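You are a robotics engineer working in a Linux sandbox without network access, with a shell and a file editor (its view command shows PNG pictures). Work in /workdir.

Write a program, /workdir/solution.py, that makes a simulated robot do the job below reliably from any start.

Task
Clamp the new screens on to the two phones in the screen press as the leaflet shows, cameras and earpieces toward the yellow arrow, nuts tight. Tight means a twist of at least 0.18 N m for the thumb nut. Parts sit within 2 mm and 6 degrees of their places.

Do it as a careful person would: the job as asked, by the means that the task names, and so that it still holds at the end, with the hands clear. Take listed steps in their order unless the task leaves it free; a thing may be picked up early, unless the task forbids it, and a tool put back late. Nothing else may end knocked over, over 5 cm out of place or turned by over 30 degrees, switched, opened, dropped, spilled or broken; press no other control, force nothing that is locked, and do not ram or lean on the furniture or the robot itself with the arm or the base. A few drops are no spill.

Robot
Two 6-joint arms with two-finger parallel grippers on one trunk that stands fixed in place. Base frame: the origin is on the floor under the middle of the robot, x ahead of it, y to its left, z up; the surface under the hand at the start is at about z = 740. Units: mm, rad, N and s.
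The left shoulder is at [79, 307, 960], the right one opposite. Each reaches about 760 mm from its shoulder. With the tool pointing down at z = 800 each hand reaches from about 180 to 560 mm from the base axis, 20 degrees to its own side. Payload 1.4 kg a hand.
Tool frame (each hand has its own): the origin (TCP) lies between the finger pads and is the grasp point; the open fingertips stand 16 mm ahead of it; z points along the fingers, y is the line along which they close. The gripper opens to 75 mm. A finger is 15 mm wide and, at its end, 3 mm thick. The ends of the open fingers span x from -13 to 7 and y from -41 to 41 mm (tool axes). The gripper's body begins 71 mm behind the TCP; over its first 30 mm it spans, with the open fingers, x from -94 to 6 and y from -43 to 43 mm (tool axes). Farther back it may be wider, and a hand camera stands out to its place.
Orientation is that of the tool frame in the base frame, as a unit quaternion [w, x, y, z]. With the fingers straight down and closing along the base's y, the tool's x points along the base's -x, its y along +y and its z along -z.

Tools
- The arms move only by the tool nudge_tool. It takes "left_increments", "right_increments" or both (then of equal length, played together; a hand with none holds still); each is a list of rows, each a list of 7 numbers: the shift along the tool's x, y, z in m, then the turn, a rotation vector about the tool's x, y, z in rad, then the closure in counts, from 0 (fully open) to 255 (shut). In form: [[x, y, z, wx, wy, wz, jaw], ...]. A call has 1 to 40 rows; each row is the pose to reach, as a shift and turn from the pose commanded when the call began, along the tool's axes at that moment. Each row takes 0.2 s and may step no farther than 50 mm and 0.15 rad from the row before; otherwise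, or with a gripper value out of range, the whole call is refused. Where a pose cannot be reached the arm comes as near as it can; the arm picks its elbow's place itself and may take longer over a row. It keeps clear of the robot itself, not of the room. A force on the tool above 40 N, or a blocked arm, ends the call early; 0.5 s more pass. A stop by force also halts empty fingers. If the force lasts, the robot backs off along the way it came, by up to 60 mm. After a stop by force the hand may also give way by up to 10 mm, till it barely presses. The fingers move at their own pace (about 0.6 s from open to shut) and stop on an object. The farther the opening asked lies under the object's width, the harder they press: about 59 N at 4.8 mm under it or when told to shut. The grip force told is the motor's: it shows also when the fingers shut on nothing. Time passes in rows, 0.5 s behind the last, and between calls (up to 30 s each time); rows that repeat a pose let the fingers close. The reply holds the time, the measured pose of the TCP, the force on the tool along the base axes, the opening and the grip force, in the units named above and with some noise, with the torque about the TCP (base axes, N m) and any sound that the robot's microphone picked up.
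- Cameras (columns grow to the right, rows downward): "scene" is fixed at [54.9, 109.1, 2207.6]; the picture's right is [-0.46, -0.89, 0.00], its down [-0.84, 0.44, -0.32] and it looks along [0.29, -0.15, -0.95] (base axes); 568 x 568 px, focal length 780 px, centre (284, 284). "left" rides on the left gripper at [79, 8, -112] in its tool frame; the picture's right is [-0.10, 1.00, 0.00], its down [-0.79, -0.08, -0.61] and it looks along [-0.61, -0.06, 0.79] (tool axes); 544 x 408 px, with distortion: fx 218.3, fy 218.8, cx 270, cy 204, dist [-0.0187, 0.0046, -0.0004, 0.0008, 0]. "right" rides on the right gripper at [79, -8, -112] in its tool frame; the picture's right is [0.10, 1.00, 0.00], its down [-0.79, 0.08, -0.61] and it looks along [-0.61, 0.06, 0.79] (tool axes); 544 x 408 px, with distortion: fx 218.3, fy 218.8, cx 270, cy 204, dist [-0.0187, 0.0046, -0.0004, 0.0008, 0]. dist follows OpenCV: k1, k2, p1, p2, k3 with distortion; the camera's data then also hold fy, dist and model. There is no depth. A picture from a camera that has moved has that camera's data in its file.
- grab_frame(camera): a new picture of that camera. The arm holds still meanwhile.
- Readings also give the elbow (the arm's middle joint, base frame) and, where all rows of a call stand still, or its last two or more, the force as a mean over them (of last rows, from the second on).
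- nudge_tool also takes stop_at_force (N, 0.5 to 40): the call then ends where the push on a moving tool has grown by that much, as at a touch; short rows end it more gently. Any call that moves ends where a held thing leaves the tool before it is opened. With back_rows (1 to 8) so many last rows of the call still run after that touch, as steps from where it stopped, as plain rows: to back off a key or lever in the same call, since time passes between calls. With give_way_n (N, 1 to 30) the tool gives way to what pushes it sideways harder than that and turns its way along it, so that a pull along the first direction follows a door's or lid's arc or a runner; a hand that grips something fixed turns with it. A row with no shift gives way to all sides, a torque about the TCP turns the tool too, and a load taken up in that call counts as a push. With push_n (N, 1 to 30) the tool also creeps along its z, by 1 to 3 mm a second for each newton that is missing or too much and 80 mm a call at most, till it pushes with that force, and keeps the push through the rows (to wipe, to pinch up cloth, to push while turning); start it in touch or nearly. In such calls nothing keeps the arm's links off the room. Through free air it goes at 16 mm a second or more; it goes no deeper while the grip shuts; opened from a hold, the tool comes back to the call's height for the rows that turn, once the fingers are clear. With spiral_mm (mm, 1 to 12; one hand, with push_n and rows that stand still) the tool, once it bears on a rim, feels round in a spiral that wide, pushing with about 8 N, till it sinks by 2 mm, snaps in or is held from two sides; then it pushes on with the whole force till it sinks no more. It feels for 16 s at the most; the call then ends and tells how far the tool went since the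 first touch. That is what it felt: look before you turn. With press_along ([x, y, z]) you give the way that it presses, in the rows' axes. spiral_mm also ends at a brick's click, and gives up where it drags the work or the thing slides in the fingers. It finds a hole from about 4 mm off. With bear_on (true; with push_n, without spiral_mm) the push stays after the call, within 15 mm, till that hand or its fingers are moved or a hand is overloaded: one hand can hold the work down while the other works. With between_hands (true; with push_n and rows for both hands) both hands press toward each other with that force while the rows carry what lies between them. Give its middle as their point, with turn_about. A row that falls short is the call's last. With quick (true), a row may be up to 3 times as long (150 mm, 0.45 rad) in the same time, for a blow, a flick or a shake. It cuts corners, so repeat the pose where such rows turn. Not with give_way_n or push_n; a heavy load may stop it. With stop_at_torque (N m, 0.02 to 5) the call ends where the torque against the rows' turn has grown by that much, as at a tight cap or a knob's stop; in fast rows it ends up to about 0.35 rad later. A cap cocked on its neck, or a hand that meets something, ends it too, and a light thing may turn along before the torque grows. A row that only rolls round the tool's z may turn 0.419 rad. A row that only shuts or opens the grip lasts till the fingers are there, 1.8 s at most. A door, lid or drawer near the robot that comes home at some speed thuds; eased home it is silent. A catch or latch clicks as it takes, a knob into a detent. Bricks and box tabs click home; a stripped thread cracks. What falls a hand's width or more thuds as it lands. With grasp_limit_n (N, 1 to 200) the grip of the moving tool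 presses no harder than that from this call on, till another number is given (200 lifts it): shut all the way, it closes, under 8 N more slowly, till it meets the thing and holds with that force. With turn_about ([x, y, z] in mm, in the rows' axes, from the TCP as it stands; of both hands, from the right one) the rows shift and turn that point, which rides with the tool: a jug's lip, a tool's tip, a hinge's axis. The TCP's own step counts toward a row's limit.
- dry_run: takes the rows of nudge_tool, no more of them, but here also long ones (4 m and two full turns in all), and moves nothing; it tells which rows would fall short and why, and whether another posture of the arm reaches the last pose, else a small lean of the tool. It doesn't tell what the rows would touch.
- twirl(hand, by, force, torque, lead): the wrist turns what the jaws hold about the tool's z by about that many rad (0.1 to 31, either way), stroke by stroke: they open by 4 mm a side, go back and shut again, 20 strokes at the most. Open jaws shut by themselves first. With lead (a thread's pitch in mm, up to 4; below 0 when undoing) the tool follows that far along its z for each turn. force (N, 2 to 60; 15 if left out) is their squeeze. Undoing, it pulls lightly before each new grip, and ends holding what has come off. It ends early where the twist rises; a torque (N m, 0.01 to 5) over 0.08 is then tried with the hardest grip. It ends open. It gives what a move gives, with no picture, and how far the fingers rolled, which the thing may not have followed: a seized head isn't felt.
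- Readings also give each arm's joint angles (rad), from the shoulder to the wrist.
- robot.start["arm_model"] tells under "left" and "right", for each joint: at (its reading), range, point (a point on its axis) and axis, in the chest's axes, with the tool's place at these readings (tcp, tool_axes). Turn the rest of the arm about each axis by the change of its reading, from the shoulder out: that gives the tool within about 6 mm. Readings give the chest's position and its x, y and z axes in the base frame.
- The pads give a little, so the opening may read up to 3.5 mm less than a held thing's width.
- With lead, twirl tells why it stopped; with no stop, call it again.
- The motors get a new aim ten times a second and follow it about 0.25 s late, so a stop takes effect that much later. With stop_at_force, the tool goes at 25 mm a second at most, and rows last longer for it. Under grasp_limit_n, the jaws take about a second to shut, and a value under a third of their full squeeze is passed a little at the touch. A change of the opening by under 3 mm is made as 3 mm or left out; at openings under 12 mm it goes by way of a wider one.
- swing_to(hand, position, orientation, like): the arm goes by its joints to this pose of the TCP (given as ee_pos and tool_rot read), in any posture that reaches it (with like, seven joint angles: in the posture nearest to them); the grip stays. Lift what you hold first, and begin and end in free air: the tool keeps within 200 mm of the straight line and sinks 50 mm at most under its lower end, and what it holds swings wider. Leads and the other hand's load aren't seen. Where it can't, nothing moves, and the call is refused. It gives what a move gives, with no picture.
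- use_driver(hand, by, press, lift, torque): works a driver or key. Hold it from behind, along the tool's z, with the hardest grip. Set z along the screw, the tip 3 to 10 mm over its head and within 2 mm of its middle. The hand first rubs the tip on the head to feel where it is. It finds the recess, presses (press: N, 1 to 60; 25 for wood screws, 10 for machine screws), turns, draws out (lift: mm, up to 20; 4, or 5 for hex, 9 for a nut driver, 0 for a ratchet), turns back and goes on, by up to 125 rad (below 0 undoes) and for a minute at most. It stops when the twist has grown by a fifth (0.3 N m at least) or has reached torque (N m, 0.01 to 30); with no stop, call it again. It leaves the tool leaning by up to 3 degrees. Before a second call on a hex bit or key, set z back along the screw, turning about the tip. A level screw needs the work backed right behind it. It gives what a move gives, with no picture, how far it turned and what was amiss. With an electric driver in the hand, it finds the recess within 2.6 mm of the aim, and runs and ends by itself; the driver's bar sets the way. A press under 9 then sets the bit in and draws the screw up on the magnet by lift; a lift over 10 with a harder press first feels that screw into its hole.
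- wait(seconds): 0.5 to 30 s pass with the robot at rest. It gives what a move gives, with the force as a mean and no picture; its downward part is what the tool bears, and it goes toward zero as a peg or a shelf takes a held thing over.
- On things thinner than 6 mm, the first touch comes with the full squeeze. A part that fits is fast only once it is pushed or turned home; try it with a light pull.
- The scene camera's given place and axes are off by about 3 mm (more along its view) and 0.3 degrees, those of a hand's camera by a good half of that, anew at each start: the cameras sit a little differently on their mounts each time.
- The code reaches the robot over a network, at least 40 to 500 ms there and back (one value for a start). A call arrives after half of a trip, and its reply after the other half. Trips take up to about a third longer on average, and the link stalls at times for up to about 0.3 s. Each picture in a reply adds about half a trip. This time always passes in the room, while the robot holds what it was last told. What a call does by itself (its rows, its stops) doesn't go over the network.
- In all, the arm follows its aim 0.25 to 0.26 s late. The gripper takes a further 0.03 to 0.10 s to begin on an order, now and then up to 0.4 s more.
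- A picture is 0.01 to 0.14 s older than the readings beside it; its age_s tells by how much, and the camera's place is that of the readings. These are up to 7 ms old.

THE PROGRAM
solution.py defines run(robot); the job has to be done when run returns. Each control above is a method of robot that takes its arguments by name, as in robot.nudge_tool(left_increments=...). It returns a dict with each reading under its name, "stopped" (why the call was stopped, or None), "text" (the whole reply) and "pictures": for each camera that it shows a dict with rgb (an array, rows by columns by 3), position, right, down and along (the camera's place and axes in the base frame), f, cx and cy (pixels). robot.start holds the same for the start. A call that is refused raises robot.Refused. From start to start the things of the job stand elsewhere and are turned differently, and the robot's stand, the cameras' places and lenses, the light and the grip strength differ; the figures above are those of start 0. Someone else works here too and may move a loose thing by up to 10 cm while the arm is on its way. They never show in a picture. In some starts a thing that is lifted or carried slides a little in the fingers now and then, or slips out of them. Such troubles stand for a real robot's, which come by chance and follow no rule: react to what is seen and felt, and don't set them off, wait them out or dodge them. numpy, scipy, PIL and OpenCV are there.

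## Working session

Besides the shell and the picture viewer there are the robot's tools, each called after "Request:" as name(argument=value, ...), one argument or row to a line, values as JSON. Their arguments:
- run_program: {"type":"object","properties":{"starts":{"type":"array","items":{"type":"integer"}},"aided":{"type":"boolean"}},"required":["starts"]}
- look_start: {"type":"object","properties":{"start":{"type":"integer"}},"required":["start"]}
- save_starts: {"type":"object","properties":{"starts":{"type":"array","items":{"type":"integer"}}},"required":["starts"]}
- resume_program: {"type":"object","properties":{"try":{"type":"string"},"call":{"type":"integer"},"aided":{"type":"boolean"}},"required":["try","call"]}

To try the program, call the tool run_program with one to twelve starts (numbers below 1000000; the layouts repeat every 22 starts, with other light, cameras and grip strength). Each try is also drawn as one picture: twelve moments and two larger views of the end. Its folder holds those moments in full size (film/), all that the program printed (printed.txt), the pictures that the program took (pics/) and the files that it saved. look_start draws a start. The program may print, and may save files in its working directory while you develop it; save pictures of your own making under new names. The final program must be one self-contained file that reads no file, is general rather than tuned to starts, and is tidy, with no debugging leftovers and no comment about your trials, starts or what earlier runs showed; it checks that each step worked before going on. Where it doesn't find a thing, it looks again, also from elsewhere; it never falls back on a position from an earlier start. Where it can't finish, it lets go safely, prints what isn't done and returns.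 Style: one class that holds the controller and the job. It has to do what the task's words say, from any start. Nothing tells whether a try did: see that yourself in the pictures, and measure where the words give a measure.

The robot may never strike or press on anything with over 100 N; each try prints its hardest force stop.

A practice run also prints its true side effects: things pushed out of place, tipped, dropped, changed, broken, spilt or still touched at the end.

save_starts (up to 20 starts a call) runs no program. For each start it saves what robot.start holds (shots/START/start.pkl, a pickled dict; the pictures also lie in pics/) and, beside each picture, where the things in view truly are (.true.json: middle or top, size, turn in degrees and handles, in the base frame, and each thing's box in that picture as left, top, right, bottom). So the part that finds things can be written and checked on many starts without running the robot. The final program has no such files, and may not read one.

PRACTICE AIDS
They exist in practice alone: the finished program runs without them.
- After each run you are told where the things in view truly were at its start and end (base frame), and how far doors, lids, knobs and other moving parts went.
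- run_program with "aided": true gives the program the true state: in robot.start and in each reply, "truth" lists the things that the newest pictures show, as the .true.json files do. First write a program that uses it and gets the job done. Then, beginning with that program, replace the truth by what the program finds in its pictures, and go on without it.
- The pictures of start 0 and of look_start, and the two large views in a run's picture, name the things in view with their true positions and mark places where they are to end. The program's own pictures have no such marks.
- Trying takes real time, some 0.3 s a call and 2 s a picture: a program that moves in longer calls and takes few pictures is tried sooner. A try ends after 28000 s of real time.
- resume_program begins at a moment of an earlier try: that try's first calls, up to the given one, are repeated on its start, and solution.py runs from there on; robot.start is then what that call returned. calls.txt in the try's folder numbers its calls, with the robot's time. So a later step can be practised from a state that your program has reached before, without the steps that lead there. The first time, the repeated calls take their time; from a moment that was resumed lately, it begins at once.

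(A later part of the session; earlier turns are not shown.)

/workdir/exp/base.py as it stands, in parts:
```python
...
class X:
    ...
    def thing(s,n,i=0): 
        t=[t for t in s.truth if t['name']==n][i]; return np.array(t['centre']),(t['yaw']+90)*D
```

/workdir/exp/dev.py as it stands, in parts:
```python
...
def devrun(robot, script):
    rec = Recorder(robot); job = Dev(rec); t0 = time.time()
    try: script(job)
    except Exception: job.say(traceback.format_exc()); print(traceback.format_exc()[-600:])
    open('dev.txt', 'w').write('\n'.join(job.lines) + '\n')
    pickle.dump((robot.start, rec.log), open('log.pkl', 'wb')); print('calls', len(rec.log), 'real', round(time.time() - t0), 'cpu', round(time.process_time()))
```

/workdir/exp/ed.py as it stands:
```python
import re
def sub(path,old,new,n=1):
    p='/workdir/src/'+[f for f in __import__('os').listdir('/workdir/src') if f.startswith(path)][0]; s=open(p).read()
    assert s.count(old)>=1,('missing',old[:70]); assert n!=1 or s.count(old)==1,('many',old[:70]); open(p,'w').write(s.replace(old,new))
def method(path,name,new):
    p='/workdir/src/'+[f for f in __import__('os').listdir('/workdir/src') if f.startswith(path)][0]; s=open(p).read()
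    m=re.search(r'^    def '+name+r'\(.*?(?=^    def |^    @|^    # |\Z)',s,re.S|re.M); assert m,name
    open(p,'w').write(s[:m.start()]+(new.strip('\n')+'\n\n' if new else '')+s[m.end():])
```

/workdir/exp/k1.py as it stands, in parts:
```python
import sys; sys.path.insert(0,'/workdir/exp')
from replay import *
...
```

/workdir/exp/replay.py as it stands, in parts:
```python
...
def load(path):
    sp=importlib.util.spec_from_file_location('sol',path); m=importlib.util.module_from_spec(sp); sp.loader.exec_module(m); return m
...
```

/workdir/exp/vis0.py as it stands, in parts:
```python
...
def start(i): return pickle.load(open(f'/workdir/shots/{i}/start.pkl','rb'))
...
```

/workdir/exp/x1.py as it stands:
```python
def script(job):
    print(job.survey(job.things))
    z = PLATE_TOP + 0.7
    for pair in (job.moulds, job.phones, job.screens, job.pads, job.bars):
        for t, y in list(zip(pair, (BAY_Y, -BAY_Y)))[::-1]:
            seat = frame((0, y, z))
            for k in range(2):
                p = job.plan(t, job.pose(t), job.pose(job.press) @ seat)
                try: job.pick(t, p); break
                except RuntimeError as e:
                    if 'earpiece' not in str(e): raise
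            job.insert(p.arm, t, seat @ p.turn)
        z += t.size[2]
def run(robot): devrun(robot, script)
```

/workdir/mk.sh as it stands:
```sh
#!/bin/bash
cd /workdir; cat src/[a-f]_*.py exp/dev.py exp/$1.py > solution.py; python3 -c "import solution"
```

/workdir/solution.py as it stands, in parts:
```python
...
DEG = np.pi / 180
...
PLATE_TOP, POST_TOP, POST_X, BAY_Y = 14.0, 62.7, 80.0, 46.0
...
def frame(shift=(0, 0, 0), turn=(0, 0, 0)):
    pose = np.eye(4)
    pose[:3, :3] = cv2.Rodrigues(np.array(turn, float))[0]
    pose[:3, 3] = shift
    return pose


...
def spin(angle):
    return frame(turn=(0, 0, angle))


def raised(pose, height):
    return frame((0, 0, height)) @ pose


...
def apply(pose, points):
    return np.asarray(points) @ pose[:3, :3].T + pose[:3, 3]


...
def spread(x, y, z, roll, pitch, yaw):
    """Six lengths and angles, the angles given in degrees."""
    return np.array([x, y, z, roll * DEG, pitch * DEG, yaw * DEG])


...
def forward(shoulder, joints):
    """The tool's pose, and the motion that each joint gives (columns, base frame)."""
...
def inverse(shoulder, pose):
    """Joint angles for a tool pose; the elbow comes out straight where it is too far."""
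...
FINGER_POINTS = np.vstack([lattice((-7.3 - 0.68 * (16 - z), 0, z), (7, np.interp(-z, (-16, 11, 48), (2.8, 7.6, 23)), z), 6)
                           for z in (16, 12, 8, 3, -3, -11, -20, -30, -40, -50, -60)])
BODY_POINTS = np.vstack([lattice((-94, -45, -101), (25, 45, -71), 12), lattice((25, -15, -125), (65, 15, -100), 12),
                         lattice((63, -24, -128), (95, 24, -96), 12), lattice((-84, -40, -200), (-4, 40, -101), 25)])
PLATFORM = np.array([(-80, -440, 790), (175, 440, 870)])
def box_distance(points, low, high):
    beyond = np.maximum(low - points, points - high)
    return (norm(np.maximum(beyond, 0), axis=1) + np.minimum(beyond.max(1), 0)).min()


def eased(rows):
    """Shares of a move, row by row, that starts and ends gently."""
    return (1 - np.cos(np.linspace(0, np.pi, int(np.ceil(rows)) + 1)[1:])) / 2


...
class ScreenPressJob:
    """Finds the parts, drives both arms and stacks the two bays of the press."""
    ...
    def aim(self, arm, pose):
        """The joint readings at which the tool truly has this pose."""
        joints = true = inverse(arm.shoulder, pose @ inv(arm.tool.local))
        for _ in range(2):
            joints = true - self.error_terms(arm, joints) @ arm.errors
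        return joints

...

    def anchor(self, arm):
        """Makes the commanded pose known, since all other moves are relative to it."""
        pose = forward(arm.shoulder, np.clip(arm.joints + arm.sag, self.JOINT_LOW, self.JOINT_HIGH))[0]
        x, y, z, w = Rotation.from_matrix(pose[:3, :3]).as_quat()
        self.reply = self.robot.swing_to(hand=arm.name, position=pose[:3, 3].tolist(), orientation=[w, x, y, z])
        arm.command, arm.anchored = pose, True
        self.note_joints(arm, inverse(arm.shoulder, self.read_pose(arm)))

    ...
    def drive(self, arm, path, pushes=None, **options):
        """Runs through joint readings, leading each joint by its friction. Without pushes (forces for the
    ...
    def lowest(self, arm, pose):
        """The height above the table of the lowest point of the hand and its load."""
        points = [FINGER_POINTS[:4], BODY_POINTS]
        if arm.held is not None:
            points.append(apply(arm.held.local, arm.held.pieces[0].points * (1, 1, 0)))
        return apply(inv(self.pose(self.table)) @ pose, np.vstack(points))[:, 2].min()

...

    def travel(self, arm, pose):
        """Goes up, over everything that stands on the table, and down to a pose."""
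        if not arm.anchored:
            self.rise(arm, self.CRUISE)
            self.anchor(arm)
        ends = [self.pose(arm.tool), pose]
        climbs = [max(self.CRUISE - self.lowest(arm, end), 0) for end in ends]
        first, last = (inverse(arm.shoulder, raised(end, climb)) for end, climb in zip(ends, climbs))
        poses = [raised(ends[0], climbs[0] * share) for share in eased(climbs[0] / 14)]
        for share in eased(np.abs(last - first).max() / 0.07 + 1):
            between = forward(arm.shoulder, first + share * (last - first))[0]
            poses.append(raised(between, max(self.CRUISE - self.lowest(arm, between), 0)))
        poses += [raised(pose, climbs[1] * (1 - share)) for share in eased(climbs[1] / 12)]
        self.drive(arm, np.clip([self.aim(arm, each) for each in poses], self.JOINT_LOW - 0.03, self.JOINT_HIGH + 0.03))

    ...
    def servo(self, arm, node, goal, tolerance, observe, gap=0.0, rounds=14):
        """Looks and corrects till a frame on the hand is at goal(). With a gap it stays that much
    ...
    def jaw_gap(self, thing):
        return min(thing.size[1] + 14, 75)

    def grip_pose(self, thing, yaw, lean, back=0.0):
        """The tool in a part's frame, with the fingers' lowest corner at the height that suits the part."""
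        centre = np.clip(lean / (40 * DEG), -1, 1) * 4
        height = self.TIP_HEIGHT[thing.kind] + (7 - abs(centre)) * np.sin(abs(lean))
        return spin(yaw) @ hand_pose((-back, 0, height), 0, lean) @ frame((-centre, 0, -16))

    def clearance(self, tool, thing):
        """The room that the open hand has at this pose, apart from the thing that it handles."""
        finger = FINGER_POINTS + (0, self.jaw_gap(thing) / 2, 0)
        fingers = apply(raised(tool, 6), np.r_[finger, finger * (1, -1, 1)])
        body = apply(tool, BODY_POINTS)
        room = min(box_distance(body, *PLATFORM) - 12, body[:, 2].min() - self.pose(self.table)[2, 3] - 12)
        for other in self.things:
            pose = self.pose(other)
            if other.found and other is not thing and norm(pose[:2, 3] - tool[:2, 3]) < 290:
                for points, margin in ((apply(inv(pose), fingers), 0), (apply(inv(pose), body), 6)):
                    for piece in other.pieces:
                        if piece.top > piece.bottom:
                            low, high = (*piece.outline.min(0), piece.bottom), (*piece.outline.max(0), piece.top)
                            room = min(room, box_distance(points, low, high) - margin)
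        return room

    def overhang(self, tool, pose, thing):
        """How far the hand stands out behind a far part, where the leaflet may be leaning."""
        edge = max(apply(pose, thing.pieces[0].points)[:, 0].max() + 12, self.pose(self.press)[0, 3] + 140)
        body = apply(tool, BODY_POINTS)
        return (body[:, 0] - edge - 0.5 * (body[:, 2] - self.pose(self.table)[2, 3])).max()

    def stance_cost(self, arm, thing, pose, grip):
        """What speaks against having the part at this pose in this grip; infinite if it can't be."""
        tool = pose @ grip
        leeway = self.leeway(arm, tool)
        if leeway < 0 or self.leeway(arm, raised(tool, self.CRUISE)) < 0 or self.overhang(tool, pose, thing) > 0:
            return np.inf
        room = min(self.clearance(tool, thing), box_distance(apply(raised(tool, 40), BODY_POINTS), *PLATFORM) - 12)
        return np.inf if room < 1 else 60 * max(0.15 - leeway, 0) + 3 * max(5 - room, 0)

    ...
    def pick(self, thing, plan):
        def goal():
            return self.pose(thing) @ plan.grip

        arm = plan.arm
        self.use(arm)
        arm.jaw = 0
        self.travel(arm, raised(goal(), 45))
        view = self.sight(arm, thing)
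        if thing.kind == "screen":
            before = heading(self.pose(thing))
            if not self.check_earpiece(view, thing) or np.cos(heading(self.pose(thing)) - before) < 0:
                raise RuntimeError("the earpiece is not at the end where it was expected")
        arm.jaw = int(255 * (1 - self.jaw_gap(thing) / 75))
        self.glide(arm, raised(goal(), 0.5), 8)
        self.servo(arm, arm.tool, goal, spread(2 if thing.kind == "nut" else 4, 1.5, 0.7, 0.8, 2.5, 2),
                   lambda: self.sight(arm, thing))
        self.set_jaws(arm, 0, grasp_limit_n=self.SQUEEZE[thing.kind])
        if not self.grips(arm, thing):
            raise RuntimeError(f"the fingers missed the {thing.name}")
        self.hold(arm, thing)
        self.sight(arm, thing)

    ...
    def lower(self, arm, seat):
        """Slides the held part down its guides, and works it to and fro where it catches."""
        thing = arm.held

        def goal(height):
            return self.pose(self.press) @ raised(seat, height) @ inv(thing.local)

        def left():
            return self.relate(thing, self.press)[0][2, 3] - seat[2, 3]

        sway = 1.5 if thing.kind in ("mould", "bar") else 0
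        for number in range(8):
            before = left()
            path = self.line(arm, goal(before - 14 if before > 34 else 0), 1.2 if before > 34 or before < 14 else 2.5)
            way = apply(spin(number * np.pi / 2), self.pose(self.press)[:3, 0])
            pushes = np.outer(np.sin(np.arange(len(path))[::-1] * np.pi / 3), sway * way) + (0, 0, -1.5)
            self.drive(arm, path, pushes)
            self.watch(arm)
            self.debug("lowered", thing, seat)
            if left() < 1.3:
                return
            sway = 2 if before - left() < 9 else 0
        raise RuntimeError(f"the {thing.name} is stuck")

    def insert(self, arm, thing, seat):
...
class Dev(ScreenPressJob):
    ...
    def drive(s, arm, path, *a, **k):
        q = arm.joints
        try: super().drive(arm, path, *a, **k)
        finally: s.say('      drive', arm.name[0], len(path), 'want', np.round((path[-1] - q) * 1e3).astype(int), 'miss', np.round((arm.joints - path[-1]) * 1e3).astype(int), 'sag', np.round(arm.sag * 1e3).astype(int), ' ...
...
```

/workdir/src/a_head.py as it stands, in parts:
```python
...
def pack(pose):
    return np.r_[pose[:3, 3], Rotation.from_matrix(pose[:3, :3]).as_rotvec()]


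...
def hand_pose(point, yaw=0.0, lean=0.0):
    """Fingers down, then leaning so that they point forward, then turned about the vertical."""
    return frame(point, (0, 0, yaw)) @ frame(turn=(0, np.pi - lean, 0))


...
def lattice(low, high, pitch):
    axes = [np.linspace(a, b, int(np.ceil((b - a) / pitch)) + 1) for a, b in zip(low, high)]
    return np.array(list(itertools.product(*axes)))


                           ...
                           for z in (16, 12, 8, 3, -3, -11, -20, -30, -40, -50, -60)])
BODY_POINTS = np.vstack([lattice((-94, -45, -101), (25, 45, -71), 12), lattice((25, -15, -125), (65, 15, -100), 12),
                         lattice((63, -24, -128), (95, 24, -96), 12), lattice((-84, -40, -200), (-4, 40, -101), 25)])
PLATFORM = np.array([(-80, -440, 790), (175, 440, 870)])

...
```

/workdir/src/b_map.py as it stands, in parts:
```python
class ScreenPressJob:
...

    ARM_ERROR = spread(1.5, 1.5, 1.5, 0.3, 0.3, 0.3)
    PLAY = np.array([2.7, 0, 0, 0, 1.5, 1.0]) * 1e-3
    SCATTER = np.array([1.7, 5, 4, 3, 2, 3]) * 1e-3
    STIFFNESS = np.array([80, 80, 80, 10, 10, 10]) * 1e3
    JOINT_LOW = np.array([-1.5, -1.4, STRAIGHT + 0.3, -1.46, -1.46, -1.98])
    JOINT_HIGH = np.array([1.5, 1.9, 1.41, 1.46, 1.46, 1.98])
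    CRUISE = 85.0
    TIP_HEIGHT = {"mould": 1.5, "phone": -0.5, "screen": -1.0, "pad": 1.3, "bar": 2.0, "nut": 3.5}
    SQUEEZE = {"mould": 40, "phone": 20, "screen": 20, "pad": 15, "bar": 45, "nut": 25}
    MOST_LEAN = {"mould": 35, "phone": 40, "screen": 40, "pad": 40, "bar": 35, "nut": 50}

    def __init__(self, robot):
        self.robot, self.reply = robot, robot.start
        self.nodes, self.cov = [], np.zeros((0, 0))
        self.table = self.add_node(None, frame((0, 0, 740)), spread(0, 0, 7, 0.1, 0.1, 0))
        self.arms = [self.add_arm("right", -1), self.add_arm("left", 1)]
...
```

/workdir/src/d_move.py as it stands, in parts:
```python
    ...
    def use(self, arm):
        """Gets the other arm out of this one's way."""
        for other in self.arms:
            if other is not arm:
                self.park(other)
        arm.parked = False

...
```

```bash
cd /workdir && cat > /tmp/e.py <<'EOF'
import sys; sys.path.insert(0,'/workdir/exp')
from ed import *
sub('d','''    def anchor(self, arm):''','''    def within_reach(self, arm, pose):
        """The pose with the fingers tipped outward just as far as the arm needs."""
        swing = inverse(arm.shoulder, pose)[0]
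        outward = frame(turn=np.array([np.sin(swing), -np.cos(swing), 0]) * DEG)
        tipped = pose
        for _ in range(30):
            if self.leeway(arm, tipped) >= 0:
                return tipped
            tipped = frame(pose[:3, 3]) @ outward @ frame(-pose[:3, 3]) @ tipped
        return pose

    def anchor(self, arm):''')
method('d','rise','''
    def lifted(self, arm, pose):
        """A pose over this one at which the hand and its load clear everything on the table."""
        for _ in range(2):
            pose = self.within_reach(arm, raised(pose, max(self.CRUISE - self.lowest(arm, pose), 0)))
        return pose

    def climb(self, arm, pose):
        """Poses that lead straight up from this one to that height."""
        height = self.lifted(arm, pose)[2, 3] - pose[2, 3]
        return [self.within_reach(arm, raised(pose, height * share)) for share in [0, *eased(height / 13)]]

    def follow(self, arm, poses):
        self.drive(arm, np.clip([self.aim(arm, pose) for pose in poses], self.JOINT_LOW - 0.03, self.JOINT_HIGH + 0.03))

    def rise(self, arm):
        self.follow(arm, self.climb(arm, self.pose(arm.tool)))
''')
method('d','travel','''
    def travel(self, arm, pose):
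        """Goes up, across and down to a pose."""
        if not arm.anchored:
            self.rise(arm)
            self.anchor(arm)
        up, down = self.climb(arm, self.pose(arm.tool)), self.climb(arm, pose)[::-1]
        first, last = inverse(arm.shoulder, up[-1]), inverse(arm.shoulder, down[0])
        across = [self.lifted(arm, forward(arm.shoulder, first + share * (last - first))[0])
                  for share in eased(np.abs(last - first).max() / 0.07 + 1)]
        self.follow(arm, up[1:] + across + down[1:])
''')
method('e','clearance','''
    def clearance(self, tool, thing):
        """The room that the open hand has at this pose, apart from the thing that it handles."""
        finger = FINGER_POINTS + (0, self.jaw_gap(thing) / 2, 0)
        body = apply(tool, BODY_POINTS)
        points = np.r_[apply(raised(tool, 6), np.r_[finger, finger * (1, -1, 1)]), body]
        margins = np.r_[np.zeros(2 * len(finger)), np.full(len(body), 6)]
        room = min(box_distance(body, *PLATFORM).min(), body[:, 2].min() - self.pose(self.table)[2, 3]) - 12
        for other in self.things:
            if other.found and other is not thing:
                local = apply(inv(self.pose(other)), points)
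                near = (np.abs(local[:, :2]) < other.size[:2] / 2 + 27).all(1) & (local[:, 2] < POST_TOP + 12)
                for piece in other.pieces if near.any() else ():
                    low, high = (*piece.outline.min(0), piece.bottom), (*piece.outline.max(0), piece.top)
                    room = min(room, (box_distance(local[near], low, high) - margins[near]).min())
        return room
''')
sub('a','return (norm(np.maximum(beyond, 0), axis=1) + np.minimum(beyond.max(1), 0)).min()','return norm(np.maximum(beyond, 0), axis=1) + np.minimum(beyond.max(1), 0)')
method('e','stance_cost','''
    def stance_cost(self, arm, thing, pose, grip, lift):
        """What speaks against gripping the part like this at this pose, and lifting it; infinite if it can't be."""
        tool = pose @ grip
        leeway = min(self.leeway(arm, tool), self.leeway(arm, raised(tool, lift)))
        if leeway < 0.02 or self.overhang(tool, pose, thing) > 0:
            return np.inf
        room = self.clearance(tool, thing)
        return np.inf if room < 1 else 80 * max(0.15 - leeway, 0) + 3 * max(5 - room, 0)
''')
method('e','plan','''
    def plan(self, thing, start, goal, lift=20.0):
        """The best arm and grip that take a part from start to goal in one go, or None."""
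        is_round, keyed = thing.kind == "nut", thing.kind in ("phone", "screen")
        yaws = np.arange(0, 360, 15 if is_round else 180) * DEG
        options = itertools.product(range(-25, self.MOST_LEAN[thing.kind] + 1, 5), (0,) if is_round else (0, 10, -10, 20, -20))
        best = SimpleNamespace(cost=np.inf)
        for base, lean, back in sorted((abs(lean - 4) + abs(back), lean * DEG, back) for lean, back in options):
            grips = [self.grip_pose(thing, yaw, lean, back) for yaw in yaws]
            for arm in self.arms if base < best.cost else ():
                costs = np.array([self.stance_cost(arm, thing, start, grip, 15) for grip in grips])[:, None]
                if np.isfinite(costs).any():
                    costs = base + costs + [self.stance_cost(arm, thing, goal, grip, lift) for grip in grips]
                    costs[~np.eye(len(yaws), dtype=bool) & keyed] = np.inf
                    i, j = np.unravel_index(costs.argmin(), costs.shape)
                    if costs[i, j] < best.cost:
                        best = SimpleNamespace(cost=costs[i, j], arm=arm, grip=grips[i], lean=lean,
                                               turn=spin(yaws[j] - yaws[i]))
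        return best if best.cost < np.inf else None
''')
sub('e','self.rise(arm, self.CRUISE)','self.rise(arm)')
sub('e','''            if left() < 1.3:''','''            if left() < (3.2 if thing.kind == "screen" else 1.8):''')
sub('e','''        self.servo(arm, arm.tool, goal, spread(2 if''','''        self.servo(arm, arm.tool, goal, spread(2 if''')
sub('d','''            self.rise(arm)
            self.anchor(arm)''','''            if self.lowest(arm, self.pose(arm.tool)) < self.CRUISE:
                self.rise(arm)
            self.anchor(arm)''')
EOF
python3 /tmp/e.py; ./mk.sh x1
cat > exp/p1.py <<'EOF'
import sys,json,time; sys.path.insert(0,'/workdir/exp')
from replay import *
m=load('/workdir/solution.py'); D=m.DEG
def world(i):
    class R: start=pickle.load(open(f'/workdir/shots/{i}/start.pkl','rb'))
    job=m.ScreenPressJob(R); tr=json.load(open(f'/workdir/shots/{i}/pics/000_scene.true.json'))['things']; z=tr[0]['foot_top_z'][0]; job.table.local[2,3]=z
    for t in job.things:
        u=[u for u in tr if u['name'].split()[-1]==t.kind and t.name.split()[0] in u['name']][0]; tr.remove(u)
        t.local=m.frame((*u['centre'][:2],t.rest),(0,0,(u['yaw']+90)*D)); t.found=True
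    return job
if __name__=='__main__':
  for i in range(22):
    job=world(i); z=14; out=[]; t0=time.time()
    for pair in (job.moulds, job.phones, job.screens, job.pads, job.bars, job.nuts[:2], job.nuts[2:]):
        for t,y in zip(pair,(46,-46)):
            seat=m.frame((0 if t.kind!='nut' else 80 if t in job.nuts[:2] else -80,y,z)); lift=(m.POST_TOP+8-z) if t.kind in('mould','bar','nut') else 20
            p=job.plan(t,job.pose(t),job.pose(job.press)@seat,lift)
            out.append(f"{p.arm.name[0]}{p.lean/D:.0f}/{p.cost:.0f}".ljust(8) if p else 'NONE    '); t.parent=job.press; t.local=seat
        if t.kind!='nut': z+=t.size[2]
    print(f'{i:2}',''.join(out),f'{time.time()-t0:.0f}s')
EOF
python3 exp/p1.py
```

```text
 0 r20/17  r5/1    r20/16  r5/1    l35/31  r15/14  r5/1    r5/1    r5/1    r5/1    l45/41  r45/43  r40/36  r30/26   1s
 1 r5/1    r5/1    r5/1    r5/1    r25/21  r5/1    r5/1    r-25/47 NONE    r5/1    r5/1    r20/16  r25/21  r5/1     1s
 2 r5/1    r5/1    r5/21   r5/1    l15/11  r5/1    r-10/14 r-15/19 NONE    r5/1    r20/16  r5/2    l30/29  r5/1     1s
 3 r20/16  r5/1    l35/34  r-15/19 l35/35  r5/1    r5/1    r-15/27 r5/1    r5/1    r20/16  r-5/10  r5/1    r5/1     1s
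 4 r15/11  r5/1    r10/8   r-10/14 l35/35  r5/1    r5/1    r5/1    r5/1    r5/1    r30/31  r45/41  r20/18  r25/21   1s
 5 r25/21  r5/1    l40/36  r-5/9   l40/36  r5/1    r5/1    r5/1    r5/1    r5/1    NONE    r30/26  r30/31  r20/17   1s
 6 r15/11  r5/1    r25/21  r-20/24 NONE    r5/1    r5/1    r-25/43 NONE    r5/1    r20/16  r5/1    r5/1    r5/1     1s
 7 l10/6   r5/1    l10/6   r-20/24 l10/6   r5/1    r5/1    r-20/32 NONE    r5/1    r0/9    r20/16  r5/1    r5/1     1s
 8 l30/30  r5/1    l30/26  r5/1    l30/26  r5/1    r5/1    r5/1    r5/1    r5/1    NONE    r35/31  r20/16  r20/16   1s
 9 r25/21  r5/1    l25/21  r-15/19 l25/21  r5/1    r5/1    r-10/14 r5/1    r5/1    r40/38  r5/6    l45/41  r25/21   1s
10 r20/16  r5/1    r15/11  r5/1    l40/36  r5/1    r5/1    r5/1    r5/1    r5/1    NONE    NONE    NONE    r25/23   1s
11 l5/1    r5/1    l5/1    r0/4    l5/1    r5/1    r15/18  r5/1    NONE    r5/1    l25/21  r5/1    l35/31  r25/21   1s
12 r5/1    r5/1    r5/4    r0/9    l20/16  r5/1    r-5/9   r-25/30 NONE    r5/1    l35/31  r0/6    r5/1    r5/1     1s
13 l10/6   r5/1    l10/6   r5/1    l10/6   r5/1    r-10/14 r-20/30 NONE    r5/1    l35/31  r5/1    r5/1    r30/26   1s
14 l30/26  r5/1    l25/26  r5/1    l30/26  r5/1    r5/1    r5/1    r5/1    r5/1    NONE    NONE    r25/22  r15/15   1s
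15 l15/11  r5/1    l10/6   r5/1    l10/6   r5/1    r10/6   r5/1    r10/8   r5/1    l40/36  NONE    NONE    r15/11   1s
16 l5/1    r5/1    l5/1    r5/1    l5/1    r5/1    l-15/24 r5/4    NONE    r5/1    l0/6    r20/16  r30/27  r25/21   1s
17 l30/26  r5/1    l25/22  r5/1    l25/23  r10/6   r10/7   r5/1    r15/11  r5/1    r30/26  NONE    l40/36  r30/26   1s
18 r10/6   r5/1    r20/16  r5/1    l40/36  r5/1    r5/1    r-20/42 r-5/12  r5/1    r5/2    r5/1    r15/11  r-5/11   1s
19 l15/11  r5/1    l15/11  r5/1    l15/11  r5/1    r5/1    r-5/9   r5/1    r5/1    l35/31  l45/41  r20/16  r20/16   1s
20 l5/1    r5/1    NONE    r5/1    l5/1    r5/1    l0/13   r5/1    l5/1    r5/1    l20/18  l45/48  r25/31  r35/31   1s
21 l30/26  r5/1    l25/21  r5/1    l25/21  r10/11  r10/6   r5/1    r10/6   r5/1    NONE    r30/43  l45/41  r30/26   1s
```

```bash
cd /workdir && cat > exp/x2.py <<'EOF'
def script(job):
    arm = job.arms[0]; job.use(arm)
    for y, yaw, lean, z in ((-120, 90, 0, 758), (-120, 90, 20, 758), (-120, 90, -20, 758), (-190, 90, 0, 758), (-120, 0, 0, 758), (-120, 0, 15, 758), (-120, 0, 30, 758), (-120, 0, -15, 758), (-330, 0, 0, 758), (-330, 0, -15, 758), (-510, 0, 0, 765), (-120, 0, 0, 800), (-120, 90, 0, 800), (-120, 90, 0, 840), (-120, 90, 0, 880)):
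        A = hand_pose((330, y, 860), yaw * DEG, lean * DEG); job.travel(arm, A); job.anchor(arm)
        rows = [[*(pack(inv(arm.command) @ hand_pose((x, y, z), yaw * DEG, lean * DEG)) / (1e3, 1e3, 1e3, 1, 1, 1)).tolist(), 0] for x in range(330, 130, -5)]
        r = job.robot.dry_run(right_increments=rows); print(y, yaw, lean, z, r['text'].replace('\n', ' ')[:330])
def run(robot): devrun(robot, script)
EOF
./mk.sh x2
```

```text
(no output)
```

Request:
run_program(
  starts=[17],
)

```text
start 17: the program ran to its end; ended at 77 s after 48 calls; force stops 0; side effects: none; picture: runs/010_start17/film.png
truly, at the start (base frame, mm): screen press middle [508.0, -99.0, 768.0], turned -96.0 degrees; blue phone mould middle [537.0, 44.0, 748.0], turned -95.0 degrees; screenless blue phone middle [411.0, 183.0, 751.0], turned -92.0 degrees; black phone screen middle [563.0, 179.0, 749.0], turned -92.0 degrees; pressure pad middle [355.0, 76.0, 741.0], turned 87.0 degrees; pressure bar middle [308.0, -87.0, 742.0], turned -9.0 degrees; red phone mould middle [541.0, -266.0, 748.0], turned -102.0 degrees; screenless red phone middle [402.0, -380.0, 751.0], turned -100.0 degrees; white phone screen middle [552.0, -405.0, 749.0], turned -100.0 degrees; pressure pad middle [355.0, -266.0, 741.0], turned -90.0 degrees; pressure bar middle [360.0, -88.0, 742.0], turned -6.0 degrees; thumb nut middle [637.0, -196.0, 745.0], turned 104.0 degrees; thumb nut middle [684.0, 7.0, 745.0], turned -67.0 degrees; thumb nut middle [674.0, 92.0, 745.0], turned 157.0 degrees; thumb nut middle [663.0, -309.0, 745.0], turned 87.0 degrees; brown parts mat middle [487.0, 181.0, 743.0], turned -92.0 degrees
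truly, at the end (base frame, mm): screen press middle [508.0, -99.0, 768.0], turned -96.0 degrees; blue phone mould middle [537.0, 44.0, 748.0], turned -95.0 degrees; screenless blue phone middle [411.0, 183.0, 751.0], turned -92.0 degrees; black phone screen middle [563.0, 179.0, 749.0], turned -92.0 degrees; pressure pad middle [355.0, 76.0, 741.0], turned 87.0 degrees; pressure bar middle [308.0, -87.0, 742.0], turned -9.0 degrees; red phone mould middle [541.0, -266.0, 748.0], turned -102.0 degrees; screenless red phone middle [402.0, -380.0, 751.0], turned -100.0 degrees; white phone screen middle [552.0, -405.0, 749.0], turned -100.0 degrees; pressure pad middle [355.0, -266.0, 741.0], turned -90.0 degrees; pressure bar middle [360.0, -88.0, 742.0], turned -6.0 degrees; thumb nut middle [637.0, -196.0, 745.0], turned 104.0 degrees; thumb nut middle [684.0, 7.0, 745.0], turned -67.0 degrees; thumb nut middle [674.0, 92.0, 745.0], turned 157.0 degrees; thumb nut middle [663.0, -309.0, 745.0], turned 87.0 degrees; green cable box middle [433.0, 361.0, 749.0], turned -98.0 degrees
ort by 8.0 mm and 0.0 rad; no clear posture reaches the last pose from here)
-190 90 0 758 right hand would fall short: row 23, 24, 25, 26, 27, 28, 29, 30, 31, 32, 33, 34, 35, 36, 37, 38, 39, 40 (row 23: the arm would meet the robot's body; short by 8.0 mm and 0.0 rad; no clear posture reaches the last pose from here)
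-120 0 0 758 right hand would fall short: row 34, 35, 36, 37, 38, 39, 40 (row 34: the arm would meet the robot's body; short by 6.0 mm and 0.0 rad; no clear posture reaches the last pose from here)
-120 0 15 758 right hand would fall short: row 9, 10, 11, 12, 13, 14, 15, 16, 17, 18, 19, 20, 21, 22, 23, 24, 25, 26, 27, 28, 29, 30, 31, 32, 33, 34, 35, 36, 37, 38, 39, 40 (row 9: the arm would meet the robot's body; short by 5.0 mm and 0.0 rad; no clear posture reaches the last pose from here)
-120 0 30 758 right hand would fall short: row 5, 6, 7, 8, 9, 10, 11, 12, 13, 14, 15, 16, 17, 18, 19, 20, 21, 22, 23, 24, 25, 26, 27, 28, 29, 30, 31, 32, 33, 34, 35, 36, 37, 38, 39, 40 (row 5: the arm would meet the robot's body; short by 4.0 mm and 0.0 rad; no clear posture reaches the last pose from here)
-120 0 -15 758 right hand would fall short: row 36, 37, 38, 39, 40 (row 36: the arm would meet the robot's body; short by 6.0 mm and 0.0 rad; no clear posture reaches the last pose from here)
-330 0 0 758 right hand would fall short: row 27, 28, 29, 30, 31, 32, 33, 34, 35, 36, 37, 38, 39, 40 (row 27: the arm would meet the robot's body; short by 6.0 mm and 0.0 rad; no clear posture reaches the last pose from here)
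-330 0 -15 758 right hand would fall short: row 36, 37, 38, 39, 40 (row 36: the arm would meet the robot's body; short by 7.0 mm and 0.0 rad; no clear posture reaches the last pose from here)
-510 0 0 765 every row is in reach
-120 0 0 800 right hand would fall short: row 34, 35, 36, 37, 38, 39, 40 (row 34: the arm would meet the robot's body; short by 6.0 mm and 0.0 rad; no clear posture reaches the last pose from here)
-120 90 0 800 right hand would fall short: row 23, 24, 25, 26, 27, 28, 29, 30, 31, 32, 33, 34, 35, 36, 37, 38, 39, 40 (row 23: the arm would meet the robot's body; short by 7.0 mm and 0.0 rad; no clear posture reaches the last pose from here)
-120 90 0 840 right hand would fall short: row 26, 27, 28, 29, 30, 31, 32, 33, 34, 35, 36, 37, 38, 39, 40 (row 26: the arm would meet the robot's body; short by 7.0 mm and 0.0 rad; no clear posture reaches the last pose from here)
-120 90 0 880 every row is in reach
calls 48 real 57 cpu 1
```

```bash
cd /workdir && head -3 runs/010_start17/printed.txt | sed -E 's/row ([0-9]+),[0-9, ]+/row \1../'; python3 -c "
import cv2,numpy as np
a=[cv2.imread(f'/workdir/shots/{i}/pics/000_scene.png') for i in (1,12)]
a=[cv2.resize(x,(700,700),interpolation=cv2.INTER_CUBIC) for x in a]
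cv2.imwrite('v/a.png',np.hstack(a))"; ls runs/010_start17/film
```

```text
-120 90 0 758 right hand would fall short: row 23..(row 23: the arm would meet the robot's body; short by 7.0 mm and 0.0 rad; no clear posture reaches the last pose from here)
-120 90 20 758 right hand would fall short: row 23..(row 23: the arm would meet the robot's body; short by 8.0 mm and 0.0 rad; no clear posture reaches the last pose from here)
-120 90 -20 758 right hand would fall short: row 23..(row 23: the arm would meet the robot's body; short by 8.0 mm and 0.0 rad; no clear posture reaches the last pose from here)
00_0s.png
01_6s.png
02_12s.png
03_24s.png
04_31s.png
05_39s.png
06_44s.png
07_50s.png
08_56s.png
09_69s.png
10_75s.png
11_77s.png
```

View /workdir/runs/010_start17/film.png

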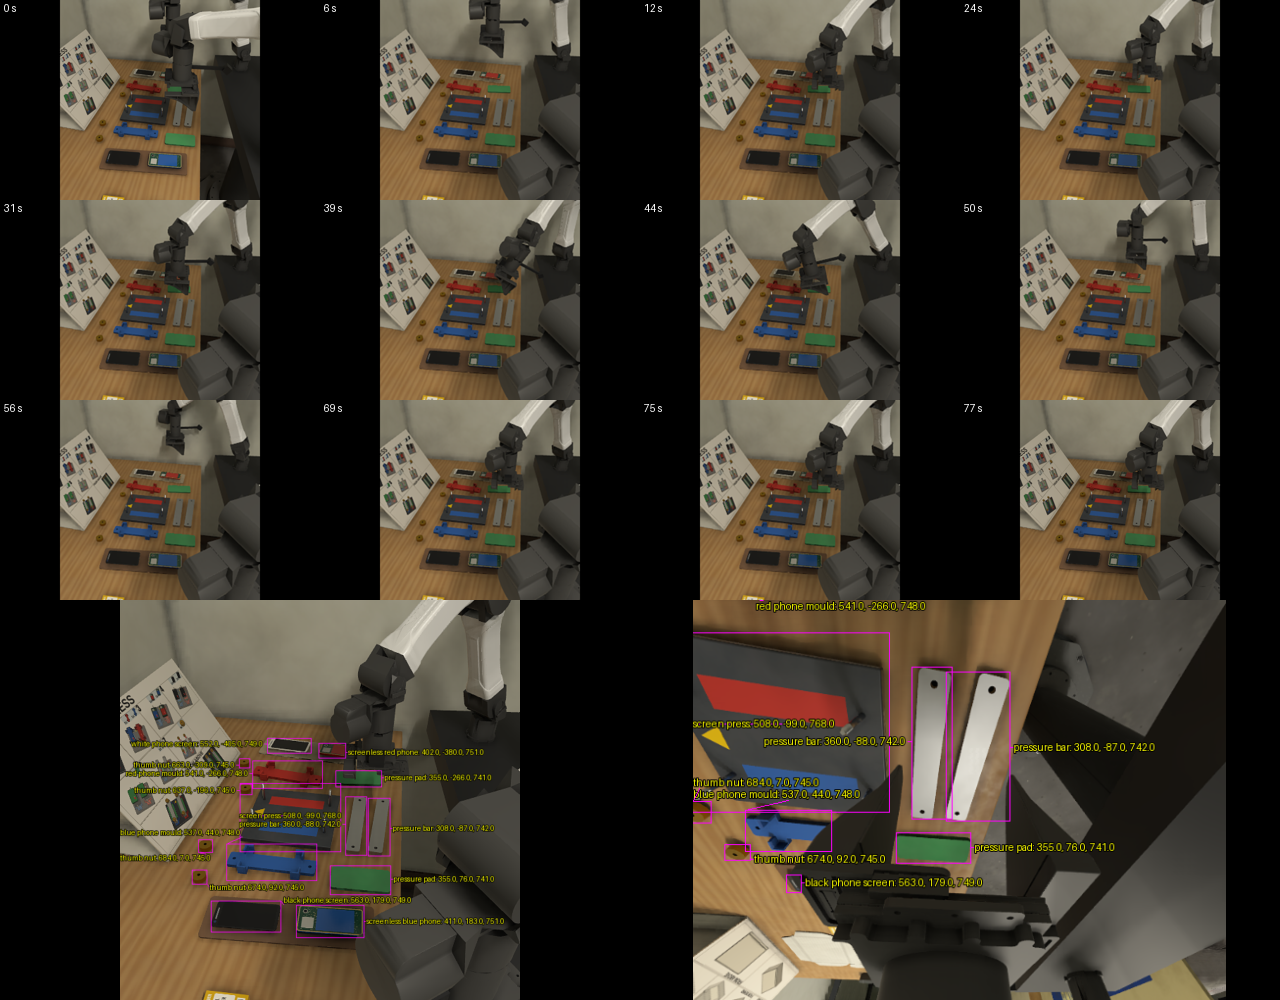

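```bash
cd /workdir && cat > /tmp/e.py <<'EOF'
import sys; sys.path.insert(0,'/workdir/exp')
from ed import *
sub('a','''BODY_POINTS = np.vstack([lattice((-94, -45, -101), (25, 45, -71), 12), lattice((25, -15, -125), (65, 15, -100), 12),
                         lattice((63, -24, -128), (95, 24, -96), 12), lattice((-84, -40, -200), (-4, 40, -101), 25)])
PLATFORM = np.array([(-80, -440, 790), (175, 440, 870)])''','''BODY_POINTS = np.vstack([lattice((-94, -46, -101), (10, 46, -71), 12), lattice((-84, -40, -200), (-4, 40, -101), 25),
                         lattice((0, -12, -124), (65, 12, -108), 10),
                         apply(frame((79, 0, -112), (0, -0.66, 0)), lattice((-14, -22, -19), (14, 22, 9), 10))])
PLATFORM = np.array([(-80, -440, 780), (168, 440, 853)])''')
sub('e','''        room = min(box_distance(body, *PLATFORM).min(), body[:, 2].min() - self.pose(self.table)[2, 3]) - 12''','''        room = min(box_distance(points, *PLATFORM).min() - 8, body[:, 2].min() - self.pose(self.table)[2, 3] - 6)''')
sub('b','"screen": -1.0','"screen": -0.3')
EOF
python3 /tmp/e.py; sed -i 's/job.pose(job.press) @ seat)/job.pose(job.press) @ seat, POST_TOP + 8 - z if t.kind in ("mould", "bar") else 20)/' exp/x1.py; sed -i 's/print(traceback.format_exc()\[-600:\])/print(traceback.format_exc().splitlines()[-1])/' exp/dev.py; ./mk.sh x1
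```

```text
(no output)
```

Request:
run_program(
  starts=[15,0,17,19],
)

```text
start 15: the program ran to its end; ended at 53 s after 25 calls; force stops 0; side effects: none; picture: runs/011_start15/film.png
truly, at the start (base frame, mm): screen press middle [475.0, -49.0, 777.0], turned -90.0 degrees; blue phone mould middle [521.0, 110.0, 756.0], turned -93.0 degrees; screenless blue phone middle [382.0, 277.0, 760.0], turned -110.0 degrees; black phone screen middle [525.0, 224.0, 758.0], turned -110.0 degrees; pressure pad middle [330.0, 119.0, 749.0], turned -95.0 degrees; pressure bar middle [275.0, -40.0, 751.0], turned -2.0 degrees; red phone mould middle [527.0, -216.0, 756.0], turned -88.0 degrees; screenless red phone middle [320.0, -332.0, 760.0], turned -89.0 degrees; white phone screen middle [472.0, -330.0, 758.0], turned -89.0 degrees; pressure pad middle [324.0, -199.0, 749.0], turned -101.0 degrees; pressure bar middle [333.0, -35.0, 751.0], turned -1.0 degrees; thumb nut middle [655.0, 42.0, 754.0], turned -87.0 degrees; thumb nut middle [719.0, 137.0, 754.0], turned 91.0 degrees; thumb nut middle [633.0, -14.0, 754.0], turned 169.0 degrees; thumb nut middle [599.0, -313.0, 754.0], turned -168.0 degrees; beige parts mat middle [396.0, -331.0, 751.0], turned -89.0 degrees
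truly, at the end (base frame, mm): screen press middle [475.0, -49.0, 777.0], turned -90.0 degrees; blue phone mould middle [521.0, 110.0, 756.0], turned -93.0 degrees; screenless blue phone middle [382.0, 277.0, 760.0], turned -110.0 degrees; black phone screen middle [525.0, 224.0, 758.0], turned -110.0 degrees; pressure pad middle [330.0, 119.0, 749.0], turned -95.0 degrees; pressure bar middle [275.0, -40.0, 751.0], turned -2.0 degrees; red phone mould middle [527.0, -216.0, 756.0], turned -88.0 degrees; screenless red phone middle [320.0, -332.0, 760.0], turned -89.0 degrees; white phone screen middle [472.0, -330.0, 758.0], turned -89.0 degrees; pressure pad middle [324.0, -199.0, 749.0], turned -101.0 degrees; pressure bar middle [333.0, -35.0, 751.0], turned -1.0 degrees; thumb nut middle [655.0, 42.0, 754.0], turned -87.0 degrees; thumb nut middle [719.0, 137.0, 754.0], turned 91.0 degrees; thumb nut middle [633.0, -14.0, 754.0], turned 169.0 degrees; thumb nut middle [599.0, -313.0, 754.0], turned -168.0 degrees; beige parts mat middle [396.0, -331.0, 751.0], turned -89.0 degrees
truly, parts that move: return box right front ear turns from 90 (shut) to 0 (open) degrees: 0 at the start, 0 to 0 on the way, 0 at the end
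True
RuntimeError: the red mould is not where it was
calls 25 real 43 cpu 7

start 0: the program ran to its end; ended at 86 s after 53 calls; force stops 0; side effects: sp mould1 is still touched; picture: runs/011_start0/film.png
truly, at the start (base frame, mm): screen press middle [492.0, -148.0, 771.0], turned -97.0 degrees; blue phone mould middle [515.0, 20.0, 751.0], turned -92.0 degrees; screenless blue phone middle [349.0, 159.0, 754.0], turned -87.0 degrees; black phone screen middle [501.0, 168.0, 752.0], turned -87.0 degrees; pressure pad middle [340.0, 21.0, 744.0], turned -85.0 degrees; pressure bar middle [278.0, -133.0, 745.0], turned 0.0 degrees; red phone mould middle [524.0, -315.0, 751.0], turned -98.0 degrees; screenless red phone middle [429.0, -431.0, 754.0], turned -102.0 degrees; white phone screen middle [578.0, -463.0, 752.0], turned -102.0 degrees; pressure pad middle [341.0, -296.0, 744.0], turned -81.0 degrees; pressure bar middle [333.0, -136.0, 745.0], turned -3.0 degrees; thumb nut middle [665.0, 45.0, 748.0], turned -115.0 degrees; thumb nut middle [646.0, -8.0, 748.0], turned -46.0 degrees; thumb nut middle [664.0, -205.0, 748.0], turned 51.0 degrees; thumb nut middle [657.0, -312.0, 748.0], turned 178.0 degrees; return box right front ear middle [368.0, 414.0, 742.0], turned to 0.0 degrees (shut 90.0, open 0.0)
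truly, at the end (base frame, mm): screen press middle [492.0, -148.0, 771.0], turned -97.0 degrees; blue phone mould middle [515.0, 20.0, 751.0], turned -92.0 degrees; screenless blue phone middle [349.0, 159.0, 754.0], turned -87.0 degrees; black phone screen middle [501.0, 168.0, 752.0], turned -87.0 degrees; pressure pad middle [340.0, 21.0, 744.0], turned -85.0 degrees; pressure bar middle [278.0, -133.0, 745.0], turned 0.0 degrees; red phone mould middle [487.0, -194.0, 799.0], turned -97.0 degrees; screenless red phone middle [429.0, -431.0, 754.0], turned -102.0 degrees; white phone screen middle [578.0, -463.0, 752.0], turned -102.0 degrees; pressure pad middle [341.0, -296.0, 744.0], turned -81.0 degrees; pressure bar middle [333.0, -136.0, 745.0], turned -3.0 degrees; thumb nut middle [665.0, 45.0, 748.0], turned -115.0 degrees; thumb nut middle [646.0, -8.0, 748.0], turned -46.0 degrees; thumb nut middle [664.0, -205.0, 748.0], turned 51.0 degrees; thumb nut middle [657.0, -312.0, 748.0], turned 178.0 degrees; return box right front ear middle [368.0, 414.0, 742.0], turned to 0.0 degrees (shut 90.0, open 0.0)
truly, parts that move: return box right front ear turns from 90 (shut) to 0 (open) degrees: 0 at the start, 0 to 0 on the way, 0 at the end
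True
RuntimeError: the red mould is stuck
calls 53 real 94 cpu 8

start 17: the program ran to its end; ended at 465 s after 289 calls; force stops 0; side effects: sp pad0 is still touched; sp bar0 is still touched; picture: runs/011_start17/film.png
truly, at the start (base frame, mm): screen press middle [508.0, -99.0, 768.0], turned -96.0 degrees; blue phone mould middle [537.0, 44.0, 748.0], turned -95.0 degrees; screenless blue phone middle [411.0, 183.0, 751.0], turned -92.0 degrees; black phone screen middle [563.0, 179.0, 749.0], turned -92.0 degrees; pressure pad middle [355.0, 76.0, 741.0], turned 87.0 degrees; pressure bar middle [308.0, -87.0, 742.0], turned -9.0 degrees; red phone mould middle [541.0, -266.0, 748.0], turned -102.0 degrees; screenless red phone middle [402.0, -380.0, 751.0], turned -100.0 degrees; white phone screen middle [552.0, -405.0, 749.0], turned -100.0 degrees; pressure pad middle [355.0, -266.0, 741.0], turned -90.0 degrees; pressure bar middle [360.0, -88.0, 742.0], turned -6.0 degrees; thumb nut middle [637.0, -196.0, 745.0], turned 104.0 degrees; thumb nut middle [684.0, 7.0, 745.0], turned -67.0 degrees; thumb nut middle [674.0, 92.0, 745.0], turned 157.0 degrees; thumb nut middle [663.0, -309.0, 745.0], turned 87.0 degrees; brown parts mat middle [487.0, 181.0, 743.0], turned -92.0 degrees
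truly, at the end (base frame, mm): screen press middle [508.0, -99.0, 768.0], turned -96.0 degrees; blue phone mould middle [512.0, -52.0, 762.0], turned -96.0 degrees; screenless blue phone middle [512.0, -52.0, 762.0], turned -96.0 degrees; black phone screen middle [512.0, -53.0, 767.0], turned -96.0 degrees; pressure pad middle [500.0, -144.0, 773.0], turned 84.0 degrees; pressure bar middle [503.0, -144.0, 782.0], turned -96.0 degrees; red phone mould middle [503.0, -144.0, 762.0], turned -96.0 degrees; screenless red phone middle [502.0, -144.0, 762.0], turned -96.0 degrees; white phone screen middle [502.0, -144.0, 767.0], turned -96.0 degrees; pressure pad middle [512.0, -52.0, 772.0], turned -96.0 degrees; pressure bar middle [360.0, -88.0, 742.0], turned -6.0 degrees; thumb nut middle [637.0, -196.0, 745.0], turned 104.0 degrees; thumb nut middle [684.0, 7.0, 745.0], turned -67.0 degrees; thumb nut middle [674.0, 92.0, 745.0], turned 157.0 degrees; thumb nut middle [663.0, -309.0, 745.0], turned 87.0 degrees; beige parts mat middle [477.0, -393.0, 743.0], turned -100.0 degrees
True
RuntimeError: the bar is stuck
calls 289 real 505 cpu 22

start 19: the program ran to its end; ended at 193 s after 140 calls; force stops 0; side effects: none; picture: runs/011_start19/film.png
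truly, at the start (base frame, mm): screen press middle [457.0, -84.0, 773.0], turned -93.0 degrees; blue phone mould middle [520.0, 76.0, 752.0], turned -94.0 degrees; screenless blue phone middle [379.0, 243.0, 756.0], turned -109.0 degrees; black phone screen middle [522.0, 193.0, 754.0], turned -109.0 degrees; pressure pad middle [347.0, 99.0, 745.0], turned -101.0 degrees; pressure bar middle [274.0, -46.0, 747.0], turned -3.0 degrees; red phone mould middle [480.0, -240.0, 752.0], turned -101.0 degrees; screenless red phone middle [378.0, -353.0, 756.0], turned -106.0 degrees; white phone screen middle [523.0, -396.0, 754.0], turned -106.0 degrees; pressure pad middle [278.0, -216.0, 745.0], turned -91.0 degrees; pressure bar middle [323.0, -65.0, 747.0], turned -6.0 degrees; thumb nut middle [663.0, 181.0, 750.0], turned 149.0 degrees; thumb nut middle [650.0, -17.0, 750.0], turned 61.0 degrees; thumb nut middle [593.0, -133.0, 750.0], turned -75.0 degrees; thumb nut middle [613.0, -216.0, 750.0], turned 178.0 degrees; beige parts mat middle [451.0, -375.0, 747.0], turned -106.0 degrees
truly, at the end (base frame, mm): screen press middle [457.0, -84.0, 773.0], turned -93.0 degrees; blue phone mould middle [458.0, -38.0, 766.0], turned -93.0 degrees; screenless blue phone middle [459.0, -39.0, 767.0], turned -93.0 degrees; black phone screen middle [522.0, 193.0, 754.0], turned -109.0 degrees; pressure pad middle [347.0, 99.0, 745.0], turned -101.0 degrees; pressure bar middle [274.0, -46.0, 747.0], turned -3.0 degrees; red phone mould middle [454.0, -131.0, 766.0], turned -93.0 degrees; screenless red phone middle [454.0, -131.0, 767.0], turned -93.0 degrees; white phone screen middle [483.0, -247.0, 743.0], turned 92.0 degrees; pressure pad middle [278.0, -216.0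, 745.0], turned -91.0 degrees; pressure bar middle [323.0, -65.0, 747.0], turned -6.0 degrees; thumb nut middle [663.0, 181.0, 750.0], turned 149.0 degrees; thumb nut middle [650.0, -17.0, 750.0], turned 61.0 degrees; thumb nut middle [593.0, -133.0, 750.0], turned -75.0 degrees; thumb nut middle [613.0, -216.0, 750.0], turned 178.0 degrees; green cable box middle [394.0, 380.0, 754.0], turned -99.0 degrees
True
RuntimeError: stopped in row 16 (right hand): the held thing left the tool; the commanded pose is now the measured one
calls 140 real 200 cpu 13
```

```bash
cd /workdir; cat > brief.sh <<'EOF'
#!/bin/bash
for r in /workdir/runs/$1*; do echo $r; grep -E "^\[[0-9]+\] [A-Z]|Error" $r/dev.txt | python3 -c "
import sys,re
o=''
for l in sys.stdin:
    l=re.sub(r' F .*| cost.*','',l.strip()); w=l.split()
    if len(w)>1 and w[1]=='PICK': o+='\n'+l.replace('PICK ','')
    elif len(w)>1 and w[1] in('SUNK','LOWERED'): o+=' '+w[1][0]+re.findall(r'-?\d+\.\d*',l)[2]
    elif len(w)>1 and w[1]=='SEATED': o+=' ='+','.join(re.findall(r'-?\d+\.\d*',l))
    else: o+=' | '+l[:150]
print(o[1:])"; done
EOF
chmod +x brief.sh; ./brief.sh 011
```

```text
/workdir/runs/011_start0
[12] red mould right lean 5 S-0.8 S-1.7 L35. L35. L35.3 L35.2 L35.2 L35.2 L35.3 L35.2 | [53] Traceback (most recent call last): | raise RuntimeError(f"the {thing.name} is stuck") | RuntimeError: the red mould is stuck
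/workdir/runs/011_start15
[23] red mould right lean 5 | [25] Traceback (most recent call last): | raise RuntimeError(f"the {thing.name} is not where it was") | RuntimeError: the red mould is not where it was
/workdir/runs/011_start17
[19] red mould right lean 5 S-4. L23.8 L0.9 =0.3,0.8,0.8,0.1,-0.2,0.1
[63] blue mould left lean 25 S-5.3 L20.7 L0.8 =0.2,0.4,0.6,-0.,-0.1,0.
[100] red phone right lean 5 S-3.5 L-1.3 =0.8,-0.3,-2.4,-0.1,0.,0.
[119] blue phone left lean 25 S-5.1 L-0.1 =1.,0.8,-1.7,0.,0.1,0.1
[138] white screen right lean 5 S-3.9 L2.8 =-0.7,-0.3,0.9,0.,0.6,0.
[165] black screen left lean 25 S-6.3 L-0.1 =0.7,0.1,-0.5,0.1,0.,0.
[194] pad right lean 5 S-3.4 L1.1 =2.9,0.7,1.1,-0.,-1.7,0.3
[229] pad right lean 10 S-3.4 L-1. =0.3,0.8,-0.5,0.3,-0.1,0.1
[255] bar right lean 5 S-2.7 L2.2 L4. L2.1 L3.8 L2.3 L4.4 L4.3 L2.3 | [289] Traceback (most recent call last): | raise RuntimeError(f"the {thing.name} is stuck") | RuntimeError: the bar is stuck
/workdir/runs/011_start19
[12] red mould right lean 5 S-5.8 L23.3 L1.8 =0.3,1.,0.8,0.1,-0.1,0.1
[37] blue mould left lean 15 S-4.5 L35.2 L6.5 L0.8 =0.5,0.1,1.1,-0.2,0.,-0.
[72] red phone right lean 5 S-2.7 L-1.2 =0.9,-0.9,-2.1,0.1,0.2,-0.1
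[99] blue phone left lean 10 S-2.9 L-1.1 =1.8,0.,-2.3,0.,-0.1,0.1
[124] white screen right lean 5 | [140] Traceback (most recent call last): | raise RuntimeError(self.reply["stopped"] or f"the {arm.name} arm fell short") | RuntimeError: stopped in row 16 (right hand): the held thing left the tool; the commanded pose is now the measured one
```

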